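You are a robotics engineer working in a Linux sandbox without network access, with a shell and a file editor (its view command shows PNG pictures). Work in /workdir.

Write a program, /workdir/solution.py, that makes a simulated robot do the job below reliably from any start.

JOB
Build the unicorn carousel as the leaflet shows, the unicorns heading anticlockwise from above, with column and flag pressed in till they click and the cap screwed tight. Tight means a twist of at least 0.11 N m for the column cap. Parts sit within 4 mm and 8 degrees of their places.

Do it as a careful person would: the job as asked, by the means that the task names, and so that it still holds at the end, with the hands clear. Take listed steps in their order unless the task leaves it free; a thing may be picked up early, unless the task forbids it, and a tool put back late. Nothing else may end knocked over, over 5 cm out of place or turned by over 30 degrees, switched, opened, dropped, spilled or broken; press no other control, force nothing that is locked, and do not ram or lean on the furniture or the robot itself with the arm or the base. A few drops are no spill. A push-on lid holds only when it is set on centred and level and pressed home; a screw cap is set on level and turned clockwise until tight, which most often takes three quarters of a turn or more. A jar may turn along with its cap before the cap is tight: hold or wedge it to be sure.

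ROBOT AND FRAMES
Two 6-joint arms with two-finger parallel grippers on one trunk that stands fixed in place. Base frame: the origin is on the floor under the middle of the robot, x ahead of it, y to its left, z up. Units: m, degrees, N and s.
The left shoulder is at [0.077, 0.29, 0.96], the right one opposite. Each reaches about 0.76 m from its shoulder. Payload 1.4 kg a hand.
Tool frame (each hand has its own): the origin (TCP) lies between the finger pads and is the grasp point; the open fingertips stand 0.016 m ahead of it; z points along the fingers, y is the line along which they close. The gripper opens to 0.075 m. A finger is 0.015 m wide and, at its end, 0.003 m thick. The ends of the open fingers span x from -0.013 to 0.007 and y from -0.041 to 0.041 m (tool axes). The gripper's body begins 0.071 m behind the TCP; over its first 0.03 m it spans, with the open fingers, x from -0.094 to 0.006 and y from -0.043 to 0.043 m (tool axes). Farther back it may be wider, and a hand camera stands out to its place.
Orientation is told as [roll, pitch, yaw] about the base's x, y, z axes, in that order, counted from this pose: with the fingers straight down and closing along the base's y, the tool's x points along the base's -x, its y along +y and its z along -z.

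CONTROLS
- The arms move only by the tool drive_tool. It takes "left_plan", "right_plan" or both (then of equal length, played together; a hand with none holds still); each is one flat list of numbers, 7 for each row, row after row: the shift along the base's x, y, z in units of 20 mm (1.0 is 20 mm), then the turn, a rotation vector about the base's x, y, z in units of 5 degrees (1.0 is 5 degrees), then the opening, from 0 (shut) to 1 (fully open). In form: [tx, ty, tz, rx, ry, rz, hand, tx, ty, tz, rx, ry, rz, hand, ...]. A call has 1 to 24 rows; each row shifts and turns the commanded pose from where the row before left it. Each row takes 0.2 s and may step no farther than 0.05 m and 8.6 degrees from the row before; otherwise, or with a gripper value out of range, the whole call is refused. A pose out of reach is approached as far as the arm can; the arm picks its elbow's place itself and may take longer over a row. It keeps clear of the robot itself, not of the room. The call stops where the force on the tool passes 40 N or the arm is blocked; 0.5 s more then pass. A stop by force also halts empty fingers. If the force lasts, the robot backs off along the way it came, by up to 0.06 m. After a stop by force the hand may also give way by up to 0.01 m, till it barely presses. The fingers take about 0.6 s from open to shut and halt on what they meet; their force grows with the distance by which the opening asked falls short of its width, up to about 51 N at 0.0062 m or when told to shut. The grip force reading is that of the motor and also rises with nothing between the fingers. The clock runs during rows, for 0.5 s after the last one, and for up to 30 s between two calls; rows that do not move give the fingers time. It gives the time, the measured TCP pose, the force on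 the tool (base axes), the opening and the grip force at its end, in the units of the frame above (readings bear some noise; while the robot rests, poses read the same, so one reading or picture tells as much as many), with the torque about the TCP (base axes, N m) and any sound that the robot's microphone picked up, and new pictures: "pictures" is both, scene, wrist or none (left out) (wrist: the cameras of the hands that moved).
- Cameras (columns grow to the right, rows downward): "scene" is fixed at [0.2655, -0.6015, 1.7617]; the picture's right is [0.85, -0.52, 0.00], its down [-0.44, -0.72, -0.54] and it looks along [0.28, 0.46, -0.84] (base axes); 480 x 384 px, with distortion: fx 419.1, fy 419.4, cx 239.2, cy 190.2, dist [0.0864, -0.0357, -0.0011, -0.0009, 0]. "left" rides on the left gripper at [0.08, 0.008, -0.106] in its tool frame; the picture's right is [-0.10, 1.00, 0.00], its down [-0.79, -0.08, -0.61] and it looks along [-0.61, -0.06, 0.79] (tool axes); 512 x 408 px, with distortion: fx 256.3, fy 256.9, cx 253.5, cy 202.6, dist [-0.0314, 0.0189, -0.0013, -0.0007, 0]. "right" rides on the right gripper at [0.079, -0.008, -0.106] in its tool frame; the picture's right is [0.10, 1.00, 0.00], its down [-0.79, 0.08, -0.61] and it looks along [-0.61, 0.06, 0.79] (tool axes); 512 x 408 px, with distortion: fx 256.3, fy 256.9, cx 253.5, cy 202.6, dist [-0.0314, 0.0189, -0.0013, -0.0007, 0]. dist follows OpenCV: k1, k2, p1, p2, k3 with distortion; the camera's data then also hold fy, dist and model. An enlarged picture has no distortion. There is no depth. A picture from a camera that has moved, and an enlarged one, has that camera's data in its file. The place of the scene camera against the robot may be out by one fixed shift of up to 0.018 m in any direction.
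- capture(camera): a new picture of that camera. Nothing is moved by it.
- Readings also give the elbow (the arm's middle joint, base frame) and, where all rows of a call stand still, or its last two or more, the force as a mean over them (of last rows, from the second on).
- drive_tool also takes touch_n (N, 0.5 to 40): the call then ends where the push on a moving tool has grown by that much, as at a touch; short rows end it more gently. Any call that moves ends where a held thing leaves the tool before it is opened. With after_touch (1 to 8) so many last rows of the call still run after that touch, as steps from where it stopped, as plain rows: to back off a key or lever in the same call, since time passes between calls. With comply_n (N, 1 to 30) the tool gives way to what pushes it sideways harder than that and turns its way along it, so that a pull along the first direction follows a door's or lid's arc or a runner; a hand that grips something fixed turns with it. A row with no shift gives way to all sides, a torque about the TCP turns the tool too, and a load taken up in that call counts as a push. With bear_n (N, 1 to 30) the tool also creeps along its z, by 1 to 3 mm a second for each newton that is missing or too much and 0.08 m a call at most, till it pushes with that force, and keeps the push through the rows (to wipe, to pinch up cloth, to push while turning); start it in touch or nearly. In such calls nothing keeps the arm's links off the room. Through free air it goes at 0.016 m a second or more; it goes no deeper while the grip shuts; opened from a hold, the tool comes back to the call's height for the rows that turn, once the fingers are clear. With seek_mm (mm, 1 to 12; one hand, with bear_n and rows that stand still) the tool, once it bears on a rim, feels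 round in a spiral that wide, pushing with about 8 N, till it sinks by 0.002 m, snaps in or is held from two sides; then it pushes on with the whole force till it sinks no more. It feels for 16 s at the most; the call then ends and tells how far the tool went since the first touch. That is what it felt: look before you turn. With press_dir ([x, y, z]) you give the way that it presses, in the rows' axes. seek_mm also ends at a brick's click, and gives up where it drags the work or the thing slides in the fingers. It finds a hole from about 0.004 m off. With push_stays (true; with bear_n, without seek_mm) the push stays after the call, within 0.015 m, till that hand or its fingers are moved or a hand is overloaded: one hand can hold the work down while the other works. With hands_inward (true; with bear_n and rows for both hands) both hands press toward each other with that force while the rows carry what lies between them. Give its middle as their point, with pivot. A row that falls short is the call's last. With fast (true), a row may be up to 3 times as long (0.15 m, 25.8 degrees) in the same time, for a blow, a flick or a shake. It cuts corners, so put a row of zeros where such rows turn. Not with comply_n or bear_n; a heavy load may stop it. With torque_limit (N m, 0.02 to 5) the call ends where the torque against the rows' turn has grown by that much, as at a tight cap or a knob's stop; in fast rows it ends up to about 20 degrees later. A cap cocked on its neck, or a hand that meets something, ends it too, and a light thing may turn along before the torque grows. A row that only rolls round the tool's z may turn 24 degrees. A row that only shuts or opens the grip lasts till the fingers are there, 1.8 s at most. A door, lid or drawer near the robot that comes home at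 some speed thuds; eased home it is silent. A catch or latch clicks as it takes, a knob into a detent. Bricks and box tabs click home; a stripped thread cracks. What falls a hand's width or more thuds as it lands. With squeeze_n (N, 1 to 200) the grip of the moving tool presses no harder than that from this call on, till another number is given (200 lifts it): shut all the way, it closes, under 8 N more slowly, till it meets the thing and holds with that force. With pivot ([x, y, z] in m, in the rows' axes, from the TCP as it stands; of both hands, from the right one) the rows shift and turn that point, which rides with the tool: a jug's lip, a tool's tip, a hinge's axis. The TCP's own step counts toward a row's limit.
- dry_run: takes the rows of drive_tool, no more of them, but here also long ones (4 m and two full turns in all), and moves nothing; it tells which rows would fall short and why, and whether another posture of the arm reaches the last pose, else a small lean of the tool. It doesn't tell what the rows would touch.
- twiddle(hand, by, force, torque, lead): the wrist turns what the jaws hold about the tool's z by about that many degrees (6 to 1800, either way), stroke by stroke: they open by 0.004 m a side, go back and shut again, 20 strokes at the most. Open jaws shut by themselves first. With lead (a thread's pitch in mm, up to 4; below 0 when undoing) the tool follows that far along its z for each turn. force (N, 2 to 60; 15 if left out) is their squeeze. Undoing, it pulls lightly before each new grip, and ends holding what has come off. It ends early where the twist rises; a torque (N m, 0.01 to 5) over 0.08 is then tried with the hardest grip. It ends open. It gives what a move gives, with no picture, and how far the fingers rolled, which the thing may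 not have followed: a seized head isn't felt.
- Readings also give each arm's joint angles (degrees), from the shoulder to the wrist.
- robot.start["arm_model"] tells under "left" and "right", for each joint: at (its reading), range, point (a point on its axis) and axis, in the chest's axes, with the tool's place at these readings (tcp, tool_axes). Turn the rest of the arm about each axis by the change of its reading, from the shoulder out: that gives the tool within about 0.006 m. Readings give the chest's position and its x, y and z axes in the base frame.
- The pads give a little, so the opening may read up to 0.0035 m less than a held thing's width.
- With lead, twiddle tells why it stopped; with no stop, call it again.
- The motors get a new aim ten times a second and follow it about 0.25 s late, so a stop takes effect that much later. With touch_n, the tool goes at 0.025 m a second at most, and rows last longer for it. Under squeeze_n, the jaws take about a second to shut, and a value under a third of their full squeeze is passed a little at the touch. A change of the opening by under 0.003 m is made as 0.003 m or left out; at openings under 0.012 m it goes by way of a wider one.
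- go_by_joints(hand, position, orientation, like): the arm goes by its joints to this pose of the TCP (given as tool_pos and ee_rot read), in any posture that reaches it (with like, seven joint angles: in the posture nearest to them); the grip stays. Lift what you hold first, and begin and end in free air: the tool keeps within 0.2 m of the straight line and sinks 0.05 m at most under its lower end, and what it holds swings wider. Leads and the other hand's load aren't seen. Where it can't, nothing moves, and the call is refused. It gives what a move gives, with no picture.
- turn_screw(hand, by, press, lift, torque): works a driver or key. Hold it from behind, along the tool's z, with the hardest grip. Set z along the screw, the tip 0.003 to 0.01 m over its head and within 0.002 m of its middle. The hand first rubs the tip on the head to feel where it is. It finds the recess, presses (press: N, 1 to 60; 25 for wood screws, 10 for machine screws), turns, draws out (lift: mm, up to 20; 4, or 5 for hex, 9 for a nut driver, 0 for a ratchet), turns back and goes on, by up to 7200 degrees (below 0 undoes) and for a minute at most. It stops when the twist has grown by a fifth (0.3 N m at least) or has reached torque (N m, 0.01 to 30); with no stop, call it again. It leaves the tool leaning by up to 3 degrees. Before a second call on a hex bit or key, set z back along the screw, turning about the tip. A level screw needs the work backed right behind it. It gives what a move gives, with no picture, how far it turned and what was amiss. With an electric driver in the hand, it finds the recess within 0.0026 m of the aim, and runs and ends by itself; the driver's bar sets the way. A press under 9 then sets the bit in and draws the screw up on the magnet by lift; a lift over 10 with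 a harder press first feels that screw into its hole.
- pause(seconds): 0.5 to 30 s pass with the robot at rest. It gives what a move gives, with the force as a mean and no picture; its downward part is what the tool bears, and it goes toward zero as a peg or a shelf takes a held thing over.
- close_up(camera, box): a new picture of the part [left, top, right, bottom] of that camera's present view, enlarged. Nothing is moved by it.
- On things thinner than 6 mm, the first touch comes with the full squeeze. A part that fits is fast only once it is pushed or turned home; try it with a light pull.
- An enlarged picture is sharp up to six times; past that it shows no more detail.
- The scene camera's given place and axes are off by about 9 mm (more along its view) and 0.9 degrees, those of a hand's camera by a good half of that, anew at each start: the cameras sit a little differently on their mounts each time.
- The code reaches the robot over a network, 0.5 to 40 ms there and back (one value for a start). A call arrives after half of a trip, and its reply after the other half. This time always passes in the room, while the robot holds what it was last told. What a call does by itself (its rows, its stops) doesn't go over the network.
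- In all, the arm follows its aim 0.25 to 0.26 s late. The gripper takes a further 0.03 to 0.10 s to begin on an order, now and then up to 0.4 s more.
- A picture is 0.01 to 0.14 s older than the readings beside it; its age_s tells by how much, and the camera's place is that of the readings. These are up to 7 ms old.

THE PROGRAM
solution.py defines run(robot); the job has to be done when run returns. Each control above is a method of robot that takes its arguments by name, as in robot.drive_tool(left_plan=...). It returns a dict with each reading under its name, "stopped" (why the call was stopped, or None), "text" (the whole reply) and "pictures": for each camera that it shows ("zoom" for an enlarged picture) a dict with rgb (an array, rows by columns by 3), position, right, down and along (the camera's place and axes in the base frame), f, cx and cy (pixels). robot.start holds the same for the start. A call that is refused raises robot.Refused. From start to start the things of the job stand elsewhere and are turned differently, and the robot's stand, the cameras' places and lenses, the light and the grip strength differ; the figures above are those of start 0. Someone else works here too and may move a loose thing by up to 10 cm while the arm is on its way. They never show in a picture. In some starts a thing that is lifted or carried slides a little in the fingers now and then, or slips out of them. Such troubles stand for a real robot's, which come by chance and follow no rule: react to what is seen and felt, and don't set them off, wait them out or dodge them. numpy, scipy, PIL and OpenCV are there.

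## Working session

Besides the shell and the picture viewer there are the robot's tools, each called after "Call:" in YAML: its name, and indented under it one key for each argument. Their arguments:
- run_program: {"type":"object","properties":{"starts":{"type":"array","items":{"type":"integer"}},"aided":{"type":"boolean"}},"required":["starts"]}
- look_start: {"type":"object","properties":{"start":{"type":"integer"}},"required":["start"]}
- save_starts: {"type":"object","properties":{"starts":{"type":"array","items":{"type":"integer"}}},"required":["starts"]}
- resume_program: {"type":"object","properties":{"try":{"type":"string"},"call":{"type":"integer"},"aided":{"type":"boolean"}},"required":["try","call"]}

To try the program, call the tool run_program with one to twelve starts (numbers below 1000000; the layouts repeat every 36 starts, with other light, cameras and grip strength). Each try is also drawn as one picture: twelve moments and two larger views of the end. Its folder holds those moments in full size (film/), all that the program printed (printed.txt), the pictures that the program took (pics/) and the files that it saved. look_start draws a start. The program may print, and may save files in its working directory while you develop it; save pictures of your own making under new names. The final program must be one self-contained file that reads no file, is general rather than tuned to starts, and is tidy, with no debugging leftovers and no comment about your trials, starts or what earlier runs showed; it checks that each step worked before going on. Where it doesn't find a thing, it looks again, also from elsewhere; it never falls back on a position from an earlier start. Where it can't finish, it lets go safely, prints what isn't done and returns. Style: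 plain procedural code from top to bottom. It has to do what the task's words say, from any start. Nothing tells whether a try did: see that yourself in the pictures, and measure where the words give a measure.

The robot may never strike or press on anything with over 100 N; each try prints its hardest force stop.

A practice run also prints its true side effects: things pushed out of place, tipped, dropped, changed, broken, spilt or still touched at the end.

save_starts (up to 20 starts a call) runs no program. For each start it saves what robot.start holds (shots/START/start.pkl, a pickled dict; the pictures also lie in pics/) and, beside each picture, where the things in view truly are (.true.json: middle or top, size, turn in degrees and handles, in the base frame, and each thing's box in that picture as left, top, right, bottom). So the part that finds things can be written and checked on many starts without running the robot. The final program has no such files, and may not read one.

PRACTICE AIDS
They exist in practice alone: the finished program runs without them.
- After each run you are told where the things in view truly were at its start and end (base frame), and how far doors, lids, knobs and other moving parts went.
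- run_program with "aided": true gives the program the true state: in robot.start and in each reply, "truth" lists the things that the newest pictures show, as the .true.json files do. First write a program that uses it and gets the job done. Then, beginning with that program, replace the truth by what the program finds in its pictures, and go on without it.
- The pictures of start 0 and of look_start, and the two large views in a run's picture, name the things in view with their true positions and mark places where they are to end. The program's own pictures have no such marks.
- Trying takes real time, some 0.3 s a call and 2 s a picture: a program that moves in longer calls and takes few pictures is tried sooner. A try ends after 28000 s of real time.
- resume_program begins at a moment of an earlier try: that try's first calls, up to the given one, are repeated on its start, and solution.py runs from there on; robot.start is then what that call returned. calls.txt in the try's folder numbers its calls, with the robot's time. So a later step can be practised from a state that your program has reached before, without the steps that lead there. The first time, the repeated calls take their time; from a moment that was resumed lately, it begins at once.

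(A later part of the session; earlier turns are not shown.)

```bash
cd /workdir && cat src/80_handling.py
```

```text
# ------------------------------------------------------------------------------- handling parts

ROUGH = np.r_[[1.2 * MM] * 3, [2 * DEG] * 3]


def take(plan):
    """Go to a part, check in a picture that it is still there, grip it and lift it."""
    arm, thing = plan["arm"], plan["thing"]
    width, _, _, squeeze, *_ = HOLDS[thing["kind"]]
    park(other(arm))
    set_jaws(arm, plan["opening"], squeeze_n=squeeze)
    before = thing["pose"]
    ready = way_out(arm, before @ plan["hold"], plan["opening"], WORLD["things"])
    travel(arm, solve_joints(arm["root"], ready))
    picture = snap(arm, middle_of(thing), thing["shape"]["radius"] + 0.02)
    share = refine(thing, [picture], [before], 5 * MM, (2.5, 3))
    lay_down(thing, [picture])
    say("take", thing["kind"], arm["side"], f"share {share:.2f}", md(difference(thing["pose"], before)))  #D
    if share < 0.45:
        thing.update(pose=before, sure=False)
        raise Trouble(f"the {thing['kind']} is not where it was")
    tool = thing["pose"] @ plan["hold"]
    ready = shift(*(tool - before @ plan["hold"])[:3, 3]) @ ready
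    if abs(carry(inv(ready), tool_now(arm)[:3, 3])[1]) > 1.5 * MM:
        glide(arm, ready)
    glide(arm, tool)
    say("  at", md(difference(tool_now(arm), tool)))  #D
    settle(arm, tool, np.zeros(3), ROUGH, 2)
    say("  settled", md(difference(tool_now(arm), tool)))  #D
    set_jaws(arm, 0)
    say("  width", mm(arm["width"]), WORLD["reply"][arm["side"] + "_gripper_force"], md(difference(tool_now(arm), tool)))  #D
    arm.update(held=thing, grip=inv(plan["hold"]))
    check_grip(arm)
    glide(arm, shift(z=LIFT) @ tool)
    say("  lifted", md(difference(tool_now(arm), shift(z=LIFT) @ tool)), dg(arm["command"] - arm["read"]), arm["wrench"])  #D
    check_grip(arm)


def check_grip(arm):
    kind = arm["held"]["kind"]
    if not 0.8 * HOLDS[kind][0] - 2.5 < arm["width"] / MM < HOLDS[kind][0] + 2:
        raise Trouble(f"the hand is not holding the {kind} properly")


def let_go(arm, thing):
    """Open the hand and draw it back from a thing."""
    width = HOLDS[thing["kind"]][0] * MM
    arm["held"] = None
    tool = tool_now(arm)
    openings = np.minimum(width + np.array([14, 10, 6]) * MM, JAW)
    free = gaps(moved_balls(tool, hand_balls(openings)), all_but(thing))
    set_jaws(arm, openings[np.argmax(np.minimum(free, 2.5 * MM))])
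    away = way_out(arm, tool, arm["opening"], WORLD["things"])
    glide(arm, shift(z=0.03) @ tool if away is None else away)


def set_down(arm, target):
    """Lay the held part on the table."""
    thing, tool = arm["held"], target @ inv(arm["grip"])
    travel(arm, solve_joints(arm["root"], shift(z=LIFT) @ tool))
    check_grip(arm)
    glide(arm, shift(z=-2 * MM) @ tool, learn=False)
    thing["pose"] = target
    let_go(arm, thing)


def fetch(thing, goal):
    """Take a part so that it can go to its goal; if need be, lay it down better first."""
    for _ in range(4):
        plan = plan_transfer(thing, goal)
        if plan:
            take(plan)
            return plan["arm"]
        plan = plan_transfer(thing, stopover(thing, goal))
        if plan is None:
            break
        take(plan)
        set_down(plan["arm"], plan["target"])
        locate(thing)
    raise Trouble(f"the {thing['kind']} cannot be taken")


def carousel():
    """The base and all that has been put on it, each after its carrier."""
    return things_of("base") + WORLD.setdefault("built", [])


def attach(thing, job):
    yaw = bearing((inv(job["carrier"]["pose"] @ job["seat"]) @ thing["pose"])[:3, 0])
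    thing.update(carrier=job["carrier"], placed=True, sure=True, lean=np.eye(4),
                 seat=job["seat"] @ turn(Z, yaw * (job["kind"] != "pole")))
    WORLD["built"].append(thing)
    ride(carousel()[:-1])


def ride(fitted=()):
    """Put the models of the carousel's parts on their seats, except those that were just fitted."""
    for thing in carousel()[1:]:
        if not any(thing is one for one in fitted):
            thing["pose"] = thing["carrier"]["pose"] @ thing["seat"] @ thing["lean"]


def spin_model(angle):
    deck = things_of("deck")[0]
    deck.update(seat=deck["seat"] @ turn(Z, angle), pose=deck["pose"] @ turn(Z, angle))
    ride([deck])


def find_poles(pictures, span):
    """Find how far the deck has spun, up to span degrees, and how each pole leans in its hole."""
    deck = things_of("deck")[0]
    spins = np.arange(-span, span + 1)
    tilts = lattice(*[np.linspace(-5, 5, 17) * DEG] * 2)
    tilts = tilts[norm(tilts, axis=1) < 5.1 * DEG]
    leans = shift(z=6 * MM) @ turn(X, tilts[:, 0]) @ turn(Y, tilts[:, 1]) @ shift(z=-6 * MM)
    totals, poles = -1.5 * np.minimum(abs(spins), 3), []
    for hole in np.array(HOLES) * MM:
        foot = deck["pose"] @ shift(*hole)
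        moves = shift(*(carry(deck["pose"] @ turn(Z, spins * DEG), np.r_[hole, 0]) - foot[:3, 3]).T)
        standing_in = [pole for pole in riders(deck, "pole") if norm(pole["seat"][:2, 3] - hole) < MM]
        for picture in pictures if not standing_in else ():
            totals += rod_scores(picture, {"shape": SHAPES["hole"], "pose": foot}, moves)
        for pole in standing_in:
            motions = moves[:, None] @ deck["pose"] @ pole["seat"] @ leans @ inv(pole["pose"])
            scores = sum(rod_scores(picture, one, motions) for picture in pictures
                         for one in [pole] + riders(pole, "short straw", "long straw"))
            scores -= 0.6 * norm(difference(leans, pole["lean"])[:, 3:], axis=1) / DEG
            totals += scores.max(1)
            poles.append((pole, scores.argmax(1)))
    for pole, best in poles:
        pole["lean"] = leans[best[totals.argmax()]]
    if abs(spins[totals.argmax()]) > 1.5: say("  spin found", spins[totals.argmax()], np.round(np.sort(totals)[[-1, -2, -5, 0]]))  #D
    spin_model(spins[totals.argmax()] * DEG)


def rod_scores(picture, thing, motions):
    """How much of a round thing's outline, filled with its colour, shows after each motion."""
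    local, _, normals = projected(picture, thing)
    maps, poses = edge_maps(picture), motions @ thing["pose"]

    def indices(points):
        spots = np.round(pixels(picture, carry(poses, points))).astype(int) + SLIDE
        x, y = np.moveaxis(spots.clip(0, np.array(maps.shape[:0:-1]) - 1), -1, 0)
        return y, x

    edges = maps[(directions(normals), *indices(local))]
    if not thing["shape"]["paint"]:
        return edges.sum(-1)
    colour = np.pad(coloured(picture, thing["shape"]["paint"][0][0], 0.1), SLIDE)
    return np.sum((0.25 + edges) * colour[indices(local * UP)], -1)


def riders(carrier, *kinds):
    return [thing for thing in carousel()[1:] if thing["carrier"] is carrier and thing["kind"] in kinds]


def watch(arm, point, sweep):
    """Bring the other hand's camera to where it sees a point from another side than this one's."""
    watcher = other(arm)
    busy = [one for joints in sweep for one in arm_things(arm, joints)]
    obstacles = WORLD["things"] + busy + arm_things(arm)
    postures = np.vstack([viewpoints(watcher, point, radius, (0.17, 0.38), (10, 65), obstacles)
                          for radius in (0.04, 0.07)])
    around = np.vstack([carry(one["pose"], one["shape"]["corners"]) for one in carousel() + [arm["held"]] if one])
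    around = around[np.argsort(norm(around - point, axis=1).clip(0.09) + RANDOM.uniform(0, 0.01, len(around)))[:40]]
    mouth = sightlines(watcher, postures, point + circle(0.008, 0.002, 8), all_but(arm["held"]))[0].mean(1)
    rest = sightlines(watcher, postures, around, [])[0].mean(1)
    ways = carry(tool_pose(watcher["root"], postures), watcher["mount"][:3, 3]) - point
    own = unit(carry(tool_now(arm), arm["mount"][:3, 3]) - point)
    across = norm(np.cross(unit(ways), own), axis=1)
    costs = (-3 * mouth - 3 * rest - 2.5 * across + 3 * norm(ways, axis=1)
             + abs(unit(ways)[:, 2] - 0.5) + 0.1 * effort(watcher, postures))
    i = go_to_one(watcher, postures, costs)
    say("watch", f"seen {mouth[i]:.2f} {rest[i]:.2f} across {across[i]:.2f}", mm(ways[i]))  #D


def carousel_beliefs(anchors, doubt):
    base = anchors[0]
    return [near(base, (doubt, doubt, 1.5), (0.3, 0.3, 0.1), shift(*base["pose"][:2, 3], TABLE))] + [
        near(one, *LOOSENESS.get(one["kind"], (0.25, 0.5)), one["seat"] @ one["lean"], one["carrier"])
        for one in anchors[1:]]


def find_axle(pictures):
    """Fit the parts on the carousel's axis; gives them and the beliefs about them.

    The second picture finds them. Then the first one's camera is taken to be right, so that all
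    comes out in its arm's own frame.
    """
    axle = [one for one in carousel() if one["kind"] in ANCHORS]
    base, camera = axle[0], pictures[1]["pose"]
    home = shift(*base["pose"][:2, 3], TABLE)
    for attempt in range(5):
        jitter = RANDOM.normal(0, min(attempt, 1), 6) * np.r_[[2 * MM] * 3, DEG, DEG, 0]
        base["pose"], pictures[1]["pose"] = nudged(home, jitter), camera
        ride()
        fit(pictures[1:], [(axle, (8 + 4 * attempt) * MM)], carousel_beliefs(axle, 8))
        beliefs = carousel_beliefs(axle, 3) + [near(pictures[1], 2, 0.4)]
        fit(pictures, [(axle, 5 * MM)], beliefs)
        ride(axle)
        say("  axle", f"{share_of(axle, 0):.2f} {share_of(axle, 1):.2f}", sum(one["points"] for one in axle), "base", md(difference(base["pose"], home)), "cam", md(difference(pictures[1]["pose"], camera)))  #D
        if share_of(axle) > 0.72 - 0.04 * attempt:
            return axle, beliefs
    base["pose"] = home
    ride()
    raise Trouble("the carousel is not as it was")


def look(arm, point, thing=None, spread=(1, 1), span=9):
    """Fit the carousel, and a thing that may be off by spread, in both hands' pictures.

    The deck may have spun by span degrees.
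    """
    centre = point + 0.35 * (carry(carousel()[0]["pose"], 0.04 * UP) - point)
    pictures = [snap(one, centre, 0.1) for one in (arm, other(arm))]
    looked(pictures, arm, thing, spread, span)  #D
    study(pictures, thing, spread, span)
    if thing and thing is arm["held"]:
        arm["grip"] = inv(tool_now(arm)) @ thing["pose"]


def study(pictures, thing, spread, span):
    group, beliefs = find_axle(pictures)
    base, decks = group[0], group[1:2]
    poles = []
    if decks and not things_of("canopy")[0]["placed"]:
        find_poles(pictures, span)
        poles = riders(decks[0], "pole")
        straws = [one for pole in poles for one in riders(pole, "short straw", "long straw")]
        beliefs = carousel_beliefs(group + poles + straws, 3) + beliefs[-1:]
        group = group + poles + straws
    searches = [(group, 0)]
    if thing:
        was = thing["pose"]  #D
        searches.append(([thing], 2.5 * spread[0] * MM))
        beliefs.append(near(thing, *spread))
    fit(pictures, searches, beliefs)
    for deck in decks:
        spin = bearing((inv(base["pose"] @ deck["seat"]) @ deck["pose"])[:3, 0])
        deck["seat"] = deck["seat"] @ turn(Z, spin)
    for pole in poles:
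        axis = (inv(pole["carrier"]["pose"] @ pole["seat"]) @ pole["pose"])[:3, 2]
        pole["lean"] = standing(6 * MM * UP, axis, (1, 0, 0)) @ shift(z=-6 * MM)
    ride(group)
    if thing: say("look", thing["kind"], thing["match"], thing["points"], md(difference(thing["pose"], was)))  #D
    if poles: say("  poles", *[f"{share_of([p]):.2f}{dg(difference(p['lean'], np.eye(4))[3:5]).round(1)}" for p in poles])  #D


def target_for(job, thing, height):
    """Where a held part has to be at this height in its carrier's frame.

    Round parts keep their yaw. A leaning pole is met at its top and then stood upright.
    """
    carrier, way = job["carrier"], FITS[job["kind"]]
    place = job["seat"] @ shift(z=(height + way.mouth - way.seated) * MM)
    pose = carrier["pose"] @ inv(carrier["lean"]) @ place
    if height > way.meets - 10:
        pose[:3, 3] = (carrier["pose"] @ place)[:3, 3]
    yaw = 0.0 if "unicorn" in job["kind"] else bearing((inv(pose) @ thing["pose"])[:3, 0])
    return pose @ turn(Z, yaw) @ shift(z=-way.mouth * MM)


def mouth_of(thing, pose=None):
    return carry(thing["pose"] if pose is None else pose, FITS[thing["kind"]].mouth * MM * UP)


def bring(arm, job):
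    """Carry the held part to above its place, and the other hand to where it can watch."""
    thing, goal = arm["held"], goal_for(job)
    park(other(arm))
    options = ways_to_put(arm, job["kind"], inv(arm["grip"])[None], np.zeros(1), goal, all_but(thing))
    if not options:
        raise Trouble(f"the {job['kind']} cannot be put on with this grip")
    tool = goal["poses"][options[0][1]] @ inv(arm["grip"])
    sweep = upward(arm, tool[None], np.linspace(goal["rise"], 0, 3))[0]
    travel(arm, sweep[0])
    check_grip(arm)
    watch(arm, mouth_of(thing, target_for(job, thing, FITS[job["kind"]].meets)), sweep)


def aim(arm, job):
    """Bring the held part's mouth to just above its carrier's, checked in pictures.

    Its last way down is to be made by the shoulder alone, whose arc is allowed for. It is aimed a
    little short, for the soft wrist lets it slide outward as soon as it touches.
    """
    thing, way = arm["held"], FITS[job["kind"]]
    yaw = 3 if "unicorn" in job["kind"] else 20
    tolerance = np.r_[way.slack * MM, way.slack * MM, 1.3 * MM, DEG, DEG, yaw * DEG]
    for attempt in range(5):
        target, point = target_for(job, thing, way.meets), mouth_of(thing, arm["grip"])
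        joints = solve_joints(arm["root"], target @ inv(arm["grip"]))
        if np.isnan(joints).any():
            raise Trouble(f"the place of the {job['kind']} is out of reach")
        frames = link_frames(arm["root"], joints)
        x, y, z = jacobian(frames, carry(frames[6], point))[:3] @ give_for(arm, joints, point, UP)
        joints[1] -= 2.5 * MM / norm((target[:3, 3] - arm["root"][:3, 3])[:2])
        short = np.array([x, y]) * -0.7 * MM / max(np.hypot(x, y), z)
        goal = shift(*short) @ tool_pose(arm["root"], joints)
        error = difference(goal @ shift(*point), tool_now(arm) @ shift(*point))
        say("aim", attempt, md(error))  #D
        if attempt and abs(error / tolerance).max() < 1.2 + 0.15 * attempt:
            return
        if norm(error[:3]) > 6 * MM:
            glide(arm, shift(z=2 * MM) @ goal)
        settle(arm, goal, point, tolerance, 5)
        say("  settled", md(difference(goal @ shift(*point), tool_now(arm) @ shift(*point))))  #D
        look(arm, mouth_of(thing, target), thing)


def offset_of(job, thing, height):
    """Where a part's mouth is, in mm, from where it ought to be at a height."""
    target = target_for(job, thing, height)
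    return (mouth_of(thing) - mouth_of(thing, target)) @ target[:3, :3] / MM


def engage(arm, job):
    """Get the held part started on its carrier."""
    thing = arm["held"]
    for _ in range(4):
        aim(arm, job)
        for depth in (4, 6):
            plunge(arm, job, depth)
            look(arm, mouth_of(thing), thing)
            offset = offset_of(job, thing, FITS[job["kind"]].meets)
            say("engage", offset)  #D
            if norm(offset[:2]) > 2.5:
                break
            if offset[2] < -2.3:
                return
        glide(arm, shift(z=(7 - offset[2]) * MM) @ tool_now(arm))
        look(arm, mouth_of(thing), thing, (2, 3))
    raise Trouble(f"the {job['kind']} does not go on")


def height_of(job, thing):
    """How high a part is in its carrier's frame, in mm."""
    return carry(inv(job["carrier"]["pose"]), thing["pose"][:3, 3])[2] / MM


def plunge(arm, job, depth):
    """Lower the held part into its carrier's mouth with the shoulder alone."""
    way = np.array([0, 1, 0, 0, 0, 0])
    drop = (height_of(job, arm["held"]) - FITS[job["kind"]].meets + depth) * MM
    joints = posture(arm)
    angle = drop / norm((arm["held"]["pose"][:3, 3] - arm["root"][:3, 3])[:2])
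    rows = [np.where(way, command_for(arm, joints + way * angle * part, way), arm["command"])
            for part in (0, 0.3, 0.55, 0.8, 1)]
    drive(arm, rows)
    say("plunge", f"{height_of(job, arm['held']) - FITS[job['kind']].meets:.1f}", dg(posture(arm) - joints), arm["wrench"])  #D


def lower(arm, job, height, force=0.0):
    """Slide the held part down to a height on its carrier, leaning on it with a force."""
    thing = arm["held"]
    target = target_for(job, thing, height)
    start, end = tool_now(arm), target @ inv(arm["grip"])
    step = difference(end, start)
    count = int(norm(step[:3]) / (5 * MM)) + 3
    path = solve_joints(arm["root"], np.array([nudged(start, step * part)
                                               for part in np.linspace(0, 1, count + 1)]))
    if leeway(path).min() < -3.5 * DEG:
        raise Trouble("the way down is out of reach")
    rows, way, anchor = [], np.zeros(6), path[0]
    for k, joints in enumerate(path[1:]):
        moving = abs(joints - anchor) > 0.15 * DEG
        way, anchor = np.where(moving, np.sign(joints - anchor), way), np.where(moving, joints, anchor)
        rows.append(command_for(arm, joints, way))
    give = give_for(arm, path[-1], mouth_of(thing, arm["grip"]), -target[:3, 2])
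    forces = np.r_[np.minimum(0.3 * np.arange(count), min(force, 1)), np.linspace(min(force, 1), force, int(force / 4) + 2)]
    drive(arm, [rows[min(k, count - 1)] + give * push for k, push in enumerate(forces)])
    say("lower", force, f"{height_of(job, thing) - height:.1f}", md(difference(thing["pose"], target)), arm["wrench"])  #D


def thread(arm, job):
    """Draw a straw or a unicorn a little way down its pole, so that the pole stands upright.

    It is to slide the rest of the way by itself; pushed, it would bind and tip the deck.
    """
    thing, height = arm["held"], FITS[job["kind"]].released
    lower(arm, job, height)
    for _ in range(3):
        look(arm, mouth_of(thing), thing, (1, 2))
        offset = offset_of(job, thing, height)
        say("thread", offset)  #D
        if norm(offset[:2]) < 1.3:
            break
        settle(arm, target_for(job, thing, height + offset[2]) @ inv(arm["grip"]),
               mouth_of(thing, arm["grip"]), np.r_[0.7 * MM, 0.7 * MM, 4 * MM, [1.5 * DEG] * 3], 2)
```

```bash
cd /workdir && cat src/60_vision.py src/65_views.py
```

```text
# ------------------------------------------------------------------------------ fitting outlines

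SLIDE = 110


def snap(arm, centre=None, radius=1.0):
    """An undistorted picture from the hand's camera, enlarged round a point if one is given."""
    camera, lens, size = tool_now(arm) @ arm["mount"], arm["lens"], arm["size"]
    local = 0.4 * UP if centre is None else carry(inv(camera), centre)
    span = 2 * max(radius, 0.07) * lens["f"] * norm(local) / local[2] ** 2
    half = size / 2 * np.clip(span / size[1], 1 / 6, 1)
    middle = np.clip(local[:2] / local[2] * lens["f"] + [lens["cx"], lens["cy"]], half, size - half)
    corners = np.r_[middle - half, middle + half].tolist()
    told = WORLD["robot"].close_up(camera=arm["side"], box=corners)["pictures"]["zoom"]
    own = moved_balls(tool_now(arm), hand_balls(arm["width"])[:IN_VIEW])
    picture = {"rgb": told["rgb"], "f": told["f"], "centre": np.array([told["cx"], told["cy"]]),
               "pose": camera, "arm": arm, "scale": told["f"] / norm(local),
               "smooth": cv2.GaussianBlur(told["rgb"].astype(np.float32), (0, 0), 0.8),
               "hands": np.r_[own, arm_balls(other(arm), posture(other(arm)), other(arm)["width"])]}
    snapped(picture, told)  #D
    return picture


def pixels(picture, points):
    local = carry(inv(picture["pose"]), points)
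    return local[..., :2] / np.maximum(local[..., 2:], MM) * picture["f"] + picture["centre"]


def rays(picture, spots):
    flat = (np.asarray(spots, float) - picture["centre"]) / picture["f"]
    return unit(np.insert(flat, 2, 1, axis=-1)) @ picture["pose"][:3, :3].T


def on_level(picture, spots, height):
    """Where the rays through these pixels meet a level plane."""
    eye, along = picture["pose"][:3, 3], rays(picture, spots)
    return eye + along * (height - eye[2]) / np.minimum(along[..., 2:], -0.01)


def hidden_by_shape(shape, points, eye):
    """Which points, in the shape's frame, it hides from the eye."""
    way, hidden = eye - points, np.zeros(len(points), bool)
    with np.errstate(all="ignore"):
        for cx, cy, r0, z0, r1, z1 in shape["faces"]:
            x, y = points[:, 0] - cx, points[:, 1] - cy
            if abs(z1 - z0) < 1e-6:
                t = (z0 - points[:, 2]) / way[:, 2]
                r = np.hypot(x + t * way[:, 0], y + t * way[:, 1])
                hidden |= (t > 0) & (t < 1) & ((r - r0) * (r - r1) < 0)
                continue
            slope = (r1 - r0) / (z1 - z0)
            r, growth = r0 + slope * (points[:, 2] - z0), slope * way[:, 2]
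            a = way[:, 0] ** 2 + way[:, 1] ** 2 - growth ** 2
            b = x * way[:, 0] + y * way[:, 1] - r * growth
            root = np.sqrt(b * b - a * (x * x + y * y - r * r))
            for t in ((-b - root) / a, (-b + root) / a):
                z = points[:, 2] + t * way[:, 2]
                hidden |= (t > 0) & (t < 1) & ((z - z0) * (z - z1) < 0)
        for planes in shape["blocks"]:
            rate = way @ planes[:, :3].T + 1e-12
            t = (planes[:, 3] - 0.2 * MM - points @ planes[:, :3].T) / rate
            hidden |= np.where(rate < 0, t, 0).max(1) < np.where(rate > 0, t, 1).min(1)
    return hidden


def hidden_by_balls(spheres, points, eye):
    way, centres = points - eye, spheres[:, :3] - eye
    length, dots = np.sum(way ** 2, axis=-1)[..., None], way @ centres.T
    t = np.clip(dots / length, 0, 1)
    return (np.sum(centres ** 2, axis=1) - 2 * t * dots + t * t * length
            < spheres[:, 3] ** 2).any(-1)


def hidden_by_solids(things, points, eyes):
    """A rough test for many eyes at once; gives a row for each eye."""
    hidden = np.zeros((len(eyes), len(points)), bool)
    for thing in things:
        back = inv(thing["pose"])
        origins = carry(back, eyes)[:, None]
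        way = carry(back, points) - origins + 1e-9
        for solid in thing["shape"]["solids"]:
            start, half = origins - solid[:3], solid[3:6] + solid[6] * np.array([1, 1, 0])
            low, high = (-half - start) / way, (half - start) / way
            enter = np.minimum(low, high).max(-1).clip(0)
            leave = np.maximum(low, high).min(-1).clip(None, 0.98)
            hit = enter < leave
            if solid[6]:
                t = -np.sum(start[..., :2] * way[..., :2], -1) / np.sum(way[..., :2] ** 2, -1)
                nearest = start + np.clip(t, enter, leave)[..., None] * way
                hit &= norm(nearest[..., :2], axis=-1) < solid[6]
            hidden |= hit
    return hidden


def hidden_by_things(things, points, eye):
    hidden = np.zeros(len(points), bool)
    for thing in things:
        bound = np.r_[middle_of(thing), thing["shape"]["radius"]][None]
        near = hidden_by_balls(bound, points, eye) & ~hidden
        if near.any():
            back = inv(thing["pose"])
            hidden[near] = hidden_by_shape(thing["shape"], carry(back, points[near]),
                                           carry(back, eye))
    return hidden


def outline(shape, eye, gap):
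    """Points and tangents of the edges that the shape shows to the eye, in its own frame."""
    rows = []
    for cx, cy, r, z, out, up in shape["rims"]:
        count = int(np.clip(2 * np.pi * r / gap, 12, 120))
        c, s = [f(np.arange(count) * 2 * np.pi / count) for f in (np.cos, np.sin)]
        rows.append(np.c_[cx + r * c, cy + r * s, z + 0 * c, -s, c, 0 * c,
                          out * c, out * s, up + 0 * c])
    lines = [np.r_[ends, 0, 0, 0] for ends in shape["lines"]]
    for cx, cy, r0, z0, r1, z1 in shape["faces"]:
        if z1 - z0 > 2 * MM:
            slope = (r1 - r0) / (z1 - z0)
            cosine = (r0 + slope * (eye[2] - z0)) / (np.hypot(eye[0] - cx, eye[1] - cy) + 1e-9)
            for sign in (1, -1) if abs(cosine) < 0.95 else ():
                angle = bearing(eye - [cx, cy, 0]) + sign * np.arccos(cosine)
                c, s = np.cos(angle), np.sin(angle)
                lines.append(np.array([cx + r0 * c, cy + r0 * s, z0,
                                       cx + r1 * c, cy + r1 * s, z1, c, s, -slope]))
    for row in lines:
        way = row[3:6] - row[:3]
        count = int(np.clip(norm(way) / gap, 1, 60))
        points = row[:3] + way * (np.arange(count)[:, None] + 0.5) / count
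        rows.append(np.c_[points, np.tile(np.r_[unit(way), row[6:]], (count, 1))])
    rows = np.concatenate(rows)
    rows = rows[~hidden_by_shape(shape, rows[:, :3] + 0.25 * MM * rows[:, 6:], eye)]
    return rows[:, :3], rows[:, 3:6]


def projected(picture, thing):
    """The points of a thing's outline: in its frame, in the picture, and their normals there."""
    pose, eye = thing["pose"], picture["pose"][:3, 3]
    gap = 5 * norm(middle_of(thing) - eye) / picture["f"]
    local, tangents = outline(thing["shape"], carry(inv(pose), eye), gap)
    spots = pixels(picture, carry(pose, local))
    along = unit(pixels(picture, carry(pose, local + 1e-4 * tangents)) - spots)
    return local, spots, along @ [[0, 1], [-1, 0]]


def drawn(picture, thing):
    """Like projected(), but only what nothing else hides."""
    local, spots, normals = projected(picture, thing)
    points, eye = carry(thing["pose"], local), picture["pose"][:3, 3]
    keep = (spots > 4).all(1) & (spots < np.array(picture["rgb"].shape[1::-1]) - 5).all(1)
    keep &= ~hidden_by_balls(picture["hands"], points, eye)
    others = [one for one in all_but(thing, thing.get("original")) if one.get("sure")]
    keep[keep] = ~hidden_by_things(others, points[keep] + 0.3 * MM * unit(eye - points[keep]), eye)
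    return local[keep], spots[keep], normals[keep]


def sample(image, spots):
    return cv2.remap(image, *spots.astype(np.float32).transpose(2, 0, 1), cv2.INTER_LINEAR,
                     borderMode=cv2.BORDER_REPLICATE)


def edge_maps(picture):
    """How much there is of an edge at each pixel, for twelve directions; with a margin of SLIDE."""
    if "edges" not in picture:
        gx, gy = [cv2.Sobel(picture["smooth"], -1, *way, scale=0.125) for way in ((1, 0), (0, 1))]
        xx, xy, yy = (gx * gx).sum(2), (gx * gy).sum(2), (gy * gy).sum(2)
        maps = []
        for angle in np.arange(12) * np.pi / 12:
            c, s = float(np.cos(angle)), float(np.sin(angle))
            share = (xx * c * c + 2 * xy * c * s + yy * s * s) / (xx + yy + 25)
            maps.append(np.pad(cv2.GaussianBlur(share ** 3, (0, 0), 1.3), SLIDE))
        picture["edges"] = np.array(maps)
    return picture["edges"]


def directions(normals):
    return np.round(bearing(normals) * 12 / np.pi).astype(int) % 12


def best_slide(picture, things, doubt):
    """The shift in pixels that lays the outlines of things, which may be off by doubt, best."""
    scale = picture["f"] / norm(middle_of(things[-1]) - picture["pose"][:3, 3])
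    reach = int(np.clip(doubt * scale, 2, SLIDE))
    size, away = 2 * reach + 1, np.linspace(-1, 1, 2 * reach + 1) ** 2
    scores, maps = np.full((size, size), 1e-6, np.float32), edge_maps(picture)
    for thing in things:
        _, spots, normals = drawn(picture, thing)
        for (x, y), way in zip(np.round(spots).astype(int) + SLIDE - reach, directions(normals)):
            scores += maps[way, y:y + size, x:x + size]
    scores *= 1 - 0.12 * (away + away[:, None])
    return np.array(np.unravel_index(scores.argmax(), scores.shape))[::-1] - reach


def find_edges(picture, thing, reach, slide=0):
    """For each point of the outline, the three strongest edges across it."""
    local, spots, normals = drawn(picture, thing)
    if len(local) < 5:
        return None
    steps = np.arange(-reach - 1, reach + 1.01, 0.5)
    across = (spots + slide)[:, None] + steps[:, None] * normals[:, None]
    along = normals[:, None, ::-1] * [1, -1]
    profile = sum(sample(picture["smooth"], across + k * along) for k in (-1, 0, 1)) / 3
    slope = cv2.GaussianBlur(norm(profile[:, 2:] - profile[:, :-2], axis=2), (5, 1), 1)
    before, here, after = slope[:, :-2], slope[:, 1:-1], slope[:, 2:]
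    peaks = np.where((here > before) & (here >= after), here, 0)
    top = np.arange(len(local))[:, None], np.argsort(-peaks, axis=1)[:, :3]
    offsets = steps[2:-2] + 0.25 * (before - after) / np.minimum(before - 2 * here + after, -1e-6)
    power = peaks[top]
    found = power > np.maximum(2.5, 0.2 * power[:, :1])
    levels = np.where(found, offsets[top], 1e3) + np.sum(normals * (spots + slide), 1)[:, None]
    return {"picture": picture, "thing": thing, "local": local, "normals": normals,
            "levels": levels, "power": power * found, "slide": slide}


def misfit(cue, slide=0):
    """How far each point of the outline lies from its nearest edge, and how strong that is."""
    spots = pixels(cue["picture"], carry(cue["thing"]["pose"], cue["local"])) + slide
    errors = np.sum(cue["normals"] * spots, 1)[:, None] - cue["levels"]
    nearest = np.arange(len(errors)), abs(errors).argmin(1)
    return errors[nearest], cue["power"][nearest]


def near(subject, shifts, turns, pose=None, reference=None):
    """A belief that a thing or camera has a pose, maybe relative to another, within mm and deg."""
    spread = np.r_[np.broadcast_to(shifts, 3) * MM, np.broadcast_to(turns, 3) * DEG]
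    return subject, reference, subject["pose"].copy() if pose is None else pose, spread


def improve(cues, beliefs, scale):
    """One Gauss-Newton step on the poses that the beliefs are about; gives the information."""
    free = list({id(belief[0]): belief[0] for belief in beliefs}.values())
    slots = {id(one): slice(6 * i, 6 * i + 6) for i, one in enumerate(free)}
    rows, errors = [], []

    def add(error, blocks):
        row = np.zeros((len(error), 6 * len(free)))
        for one, block in blocks:
            if id(one) in slots:
                row[:, slots[id(one)]] = block
        rows.append(row)
        errors.append(error)

    for cue in cues:
        picture, thing, normals = cue["picture"], cue["thing"], cue["normals"]
        error, power = misfit(cue, cue["slide"])
        weight = (np.sqrt(np.minimum(power / 12, 1) * min(1, 80 / len(error)))
                  / (1 + (error / scale) ** 2))
        error = error - np.sum(normals * cue["slide"], 1)
        cue["slide"] = 0
        points = carry(thing["pose"], cue["local"])
        local = carry(inv(picture["pose"]), points)
        pull = np.c_[normals, -np.sum(normals * local[:, :2], 1) / local[:, 2]]
        pull = pull * (weight * picture["f"] / local[:, 2])[:, None] @ picture["pose"][:3, :3].T
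        add(weight * error, [(one, sign * np.c_[pull, np.cross(points - one["pose"][:3, 3], pull)])
                             for one, sign in ((thing, 1), (picture, -1))])
    for subject, reference, pose, spread in beliefs:
        expected = pose if reference is None else reference["pose"] @ pose
        own = np.kron(np.eye(2), expected[:3, :3].T) / spread[:, None]
        blocks = [(subject, own)]
        if reference is not None:
            lever = np.eye(6)
            lever[:3, 3:] = np.cross(np.eye(3), expected[:3, 3] - reference["pose"][:3, 3]).T
            blocks.append((reference, -own @ lever))
        add(own @ difference(subject["pose"], expected), blocks)
    matrix = np.concatenate(rows)
    information = matrix.T @ matrix
    step = -np.linalg.solve(information, matrix.T @ np.concatenate(errors))
    for one in free:
        one["pose"] = nudged(one["pose"], step[slots[id(one)]])
    return information


def fit(pictures, searches, beliefs):
    """Lay outlines on the pictures' edges. searches: groups of things and how far off each may be.

    Each thing's "match" then tells, for each picture, the share of its outline that fits.
    """
    things, cues = [thing for group, _ in searches for thing in group], []
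    for picture, (group, doubt) in itertools.product(pictures, searches):
        slide = best_slide(picture, group, doubt) if doubt else 0
        cues += [find_edges(picture, thing, 8, slide) for thing in group]
    for reach, scales in ((0, (5, 5, 4)), (8, (4, 3, 2)), (5, (2, 1.5, 1)), (3, (0.8, 0.8))):
        if reach:
            cues = [find_edges(picture, thing, reach) for picture in pictures for thing in things]
        for scale in scales:
            information = improve([cue for cue in cues if cue], beliefs, scale)
    for i, thing in enumerate(things):
        own = cues[i::len(things)]
        thing["match"] = np.array([np.mean(abs(misfit(cue)[0]) < 1.2) if cue else 0 for cue in own])
        thing["points"] = np.array([len(cue["local"]) if cue else 0 for cue in own])
    fitted(pictures, things, cues)  #D
    return information


def share_of(things, which=slice(None)):
    """The share of these things' outlines that lay on edges in some pictures of the last fit."""
    return (sum(np.sum((thing["match"] * thing["points"])[which]) for thing in things)
            / (sum(np.sum(thing["points"][which]) for thing in things) + 10))
# ---------------------------------------------------------------------------------------- views

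def viewpoints(arm, aims, radius, distances, elevations, obstacles=None, count=5000):
    """Random clear postures from which the hand's camera sees a ball round one of the aims."""
    lens = arm["lens"]
    spots = RANDOM.uniform(0, arm["size"], (1000, 2))
    sights = unit(np.insert((spots - [lens["cx"], lens["cy"]]) / lens["f"], 2, 1, axis=1))
    ranges = RANDOM.uniform(*distances, 1000)
    hand = moved_balls(inv(arm["mount"]), hand_balls(arm["width"])[:IN_VIEW])
    spare = np.arccos(sights @ unit(hand[:, :3]).T) - hand[:, 3] / norm(hand[:, :3], axis=1)
    rim = np.minimum(spots, arm["size"] - spots).min(1) / lens["f"] * sights[:, 2] ** 2
    spare = np.minimum(spare.min(1), rim) * ranges * (sights[:, 2] > 0.8)
    chosen = RANDOM.choice(np.flatnonzero(spare > min(radius, np.quantile(spare, 0.98))), count)
    centres = RANDOM.choice(np.reshape(aims, (-1, 3)), count)
    heading = bearing(centres - arm["root"][:3, 3]) + RANDOM.uniform(-110, 110, count) * DEG
    cameras = (hand_pose(heading, RANDOM.uniform(-35, 100, count) * DEG)
               @ turn(Z, RANDOM.uniform(-60, 60, count) * DEG) @ arm["mount"])
    along = np.einsum("nij,nj->ni", cameras[:, :3, :3], sights[chosen])
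    cameras[:, :3, 3] = centres - along * ranges[chosen, None]
    joints = solve_joints(arm["root"], cameras @ inv(arm["mount"]))
    elevation = np.arcsin(-along[:, 2]) / DEG
    good = (leeway(joints) > 3 * DEG) & (elevation > elevations[0]) & (elevation < elevations[1])
    joints = joints[good][:250]
    return joints[room(arm, joints, obstacles) > 0.025]


def sightlines(arm, postures, points, things):
    """For each posture and point: whether the camera sees it, and the way from it to the camera."""
    cameras, lens = tool_pose(arm["root"], postures) @ arm["mount"], arm["lens"]
    local, eyes = carry(inv(cameras), points), cameras[:, :3, 3]
    spots = local[..., :2] / np.maximum(local[..., 2:], MM) * lens["f"] + [lens["cx"], lens["cy"]]
    seen = ((spots > 8) & (spots < arm["size"] - 8)).all(-1)
    own = moved_balls(inv(arm["mount"]), hand_balls(arm["width"])[:IN_VIEW])
    beside = arm_balls(other(arm), posture(other(arm)), other(arm)["width"])
    for row, eye, ahead in zip(seen, eyes, local):
        row[row] = ~(hidden_by_balls(own, ahead[row], np.zeros(3))
                     | hidden_by_balls(beside, points[row], eye))
    solid = [thing for thing in things if thing["kind"] != "unknown"]
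    return seen & ~hidden_by_solids(solid, points, eyes), eyes[:, None] - points


def tour(arm, postures, points, things, count, near_enough):
    """Visit postures that between them show the points well and from different sides."""
    seen, ways = sightlines(arm, postures, points, things)
    wanted = seen / np.maximum(norm(ways, axis=-1), near_enough) ** 3 * (0.3 + unit(ways)[..., 2])
    for _ in range(count):
        gain = wanted.sum(1) / (wanted.sum(1).max(initial=0) + 1e-9)
        i = go_to_one(arm, postures, 0.05 * effort(arm, postures) - gain)
        yield
        apart = norm(unit(ways) - unit(ways[i]), axis=-1)
        wanted = wanted * np.where(seen[i], 0.55 * np.minimum(apart, 0.9), 1)


def go_to_one(arm, postures, costs):
    """Travel to the cheapest of some postures that there is a way to."""
    for i in np.argsort(costs)[:4]:
        path = find_way(arm, postures[i])
        if path:
            follow(arm, path)
            return i
    raise Trouble(f"no posture for the {arm['side']} arm to go to")


def effort(arm, postures):
    return norm((postures - posture(arm)) * [1, 1, 1, 0.5, 0.5, 0.3], axis=-1)


def park(arm):
    """Draw the arm back to its own side."""
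    rest = np.array([15 * arm["sign"], -15, 90, 75, 0, 0]) * DEG
    if effort(arm, rest) > 5 * DEG:
        travel(arm, rest)


# ---------------------------------------------------------------------------------- calibration

CALIBRATION_SPREAD = np.r_[[6 * MM] * 3, [DEG] * 3, [3 * MM] * 3, [0.5 * DEG] * 3,
                           0, [1.5 * DEG] * 5, [0.3] * 12]


def set_calibration(arm, values):
    values = values * CALIBRATION_SPREAD
    arm.update(root=arm["stand"] @ twist(values[:6]), mount=arm["given mount"] @ twist(values[6:12]),
               offset=values[12:18], sag=SAG * (1 + values[18:24]), play=PLAY * (1 + values[24:]))


def solve_calibration(base, views):
    """Fit both arms' errors and the base's place to the views; gives each view's misfit."""
    count = len(CALIBRATION_SPREAD)

    def misfits(values):
        base["pose"] = shift(*values[-2:] * 0.01, TABLE)
        errors = []
        for arm, own, part in zip(WORLD["arms"], views, values[:-2].reshape(2, count)):
            set_calibration(arm, part)
            if own:
                read, torques, slack, seen, weights, _ = map(np.array, zip(*own))
                joints = read + arm["offset"] + arm["sag"] * torques - arm["play"] * slack
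                error = difference(tool_pose(arm["root"], joints) @ arm["mount"] @ seen, base["pose"])
                errors.append(np.einsum("nij,nj->ni", weights, error))
        return np.concatenate(errors)

    first = np.r_[np.zeros(2 * count), base["pose"][:2, 3] / 0.01]
    result = least_squares(lambda values: np.r_[misfits(values).ravel(), values[:-2]], first,
                           method="lm", xtol=1e-4, ftol=1e-4)
    WORLD["calibration"] = result.x  #D
    return norm(misfits(result.x), axis=1)


def view_base(arm, base, doubt):
    """One sighting of the base for the calibration, or None."""
    picture = snap(arm, middle_of(base), 0.07 + doubt)
    trial = {**base, "original": base}
    for attempt in range(20):
        jitter = RANDOM.normal(0, min(attempt, 1), 6) * np.repeat([0.4 * doubt, 2.5 * DEG], 3)
        trial["pose"] = nudged(base["pose"], jitter * [1, 1, 1, 1, 1, 0])
        information = fit([picture], [([trial], doubt + 0.01)], [near(trial, 40, 10, base["pose"])])
        if trial["match"][0] > 0.7 and trial["points"][0] > 120:
            spread = inv(information) / 4 + np.diag(np.r_[[0.25 * MM] * 3, [0.06 * DEG] * 2, 1] ** 2)
            return (arm["read"], weight_torques(arm["read"]), arm["slack"],
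                    inv(picture["pose"]) @ trial["pose"], np.linalg.cholesky(inv(spread)).T,
                    table_grey(picture, trial))
    return None


def table_grey(picture, base):
    """The colour of the bare table round the base."""
    points, eye = carry(base["pose"], circle(80, 0, 60) * MM), picture["pose"][:3, 3]
    points = points[~hidden_by_things([base], points, eye)]
    return np.median(sample(picture["smooth"], pixels(picture, points)[None])[0], axis=0)


def calibrate(base):
    """Look at the base from many postures and learn how the arms and cameras truly stand."""
    views = [[], []]
    for arm, own in zip(WORLD["arms"], views):
        park(other(arm))
        been, missed = [posture(arm)], 0
        while len(own) < 9:
            postures = viewpoints(arm, middle_of(base), 0.07 if own else 0.085, (0.22, 0.45),
                                  (35 if own else 55, 85))
            apart = norm((postures[:, None] - np.array(been)) * [2, 1, 1, 1, 1, 0.6], axis=2).min(1)
            go_to_one(arm, postures, -apart if own else effort(arm, postures))
            been.append(posture(arm))
            view = view_base(arm, base, 0.04 if len(own) < 2 else 0.015)
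            missed += view is None
            if missed > 2 + len(own):
                return False
            if view:
                own.append(view)
                misfits = solve_calibration(base, views)
        arm["grey"] = np.median([view[-1] for view in own], axis=0)
        say("cal", arm["side"], missed, misfits.round(1), arm["grey"])  #D
    return misfits.max() < 10
```

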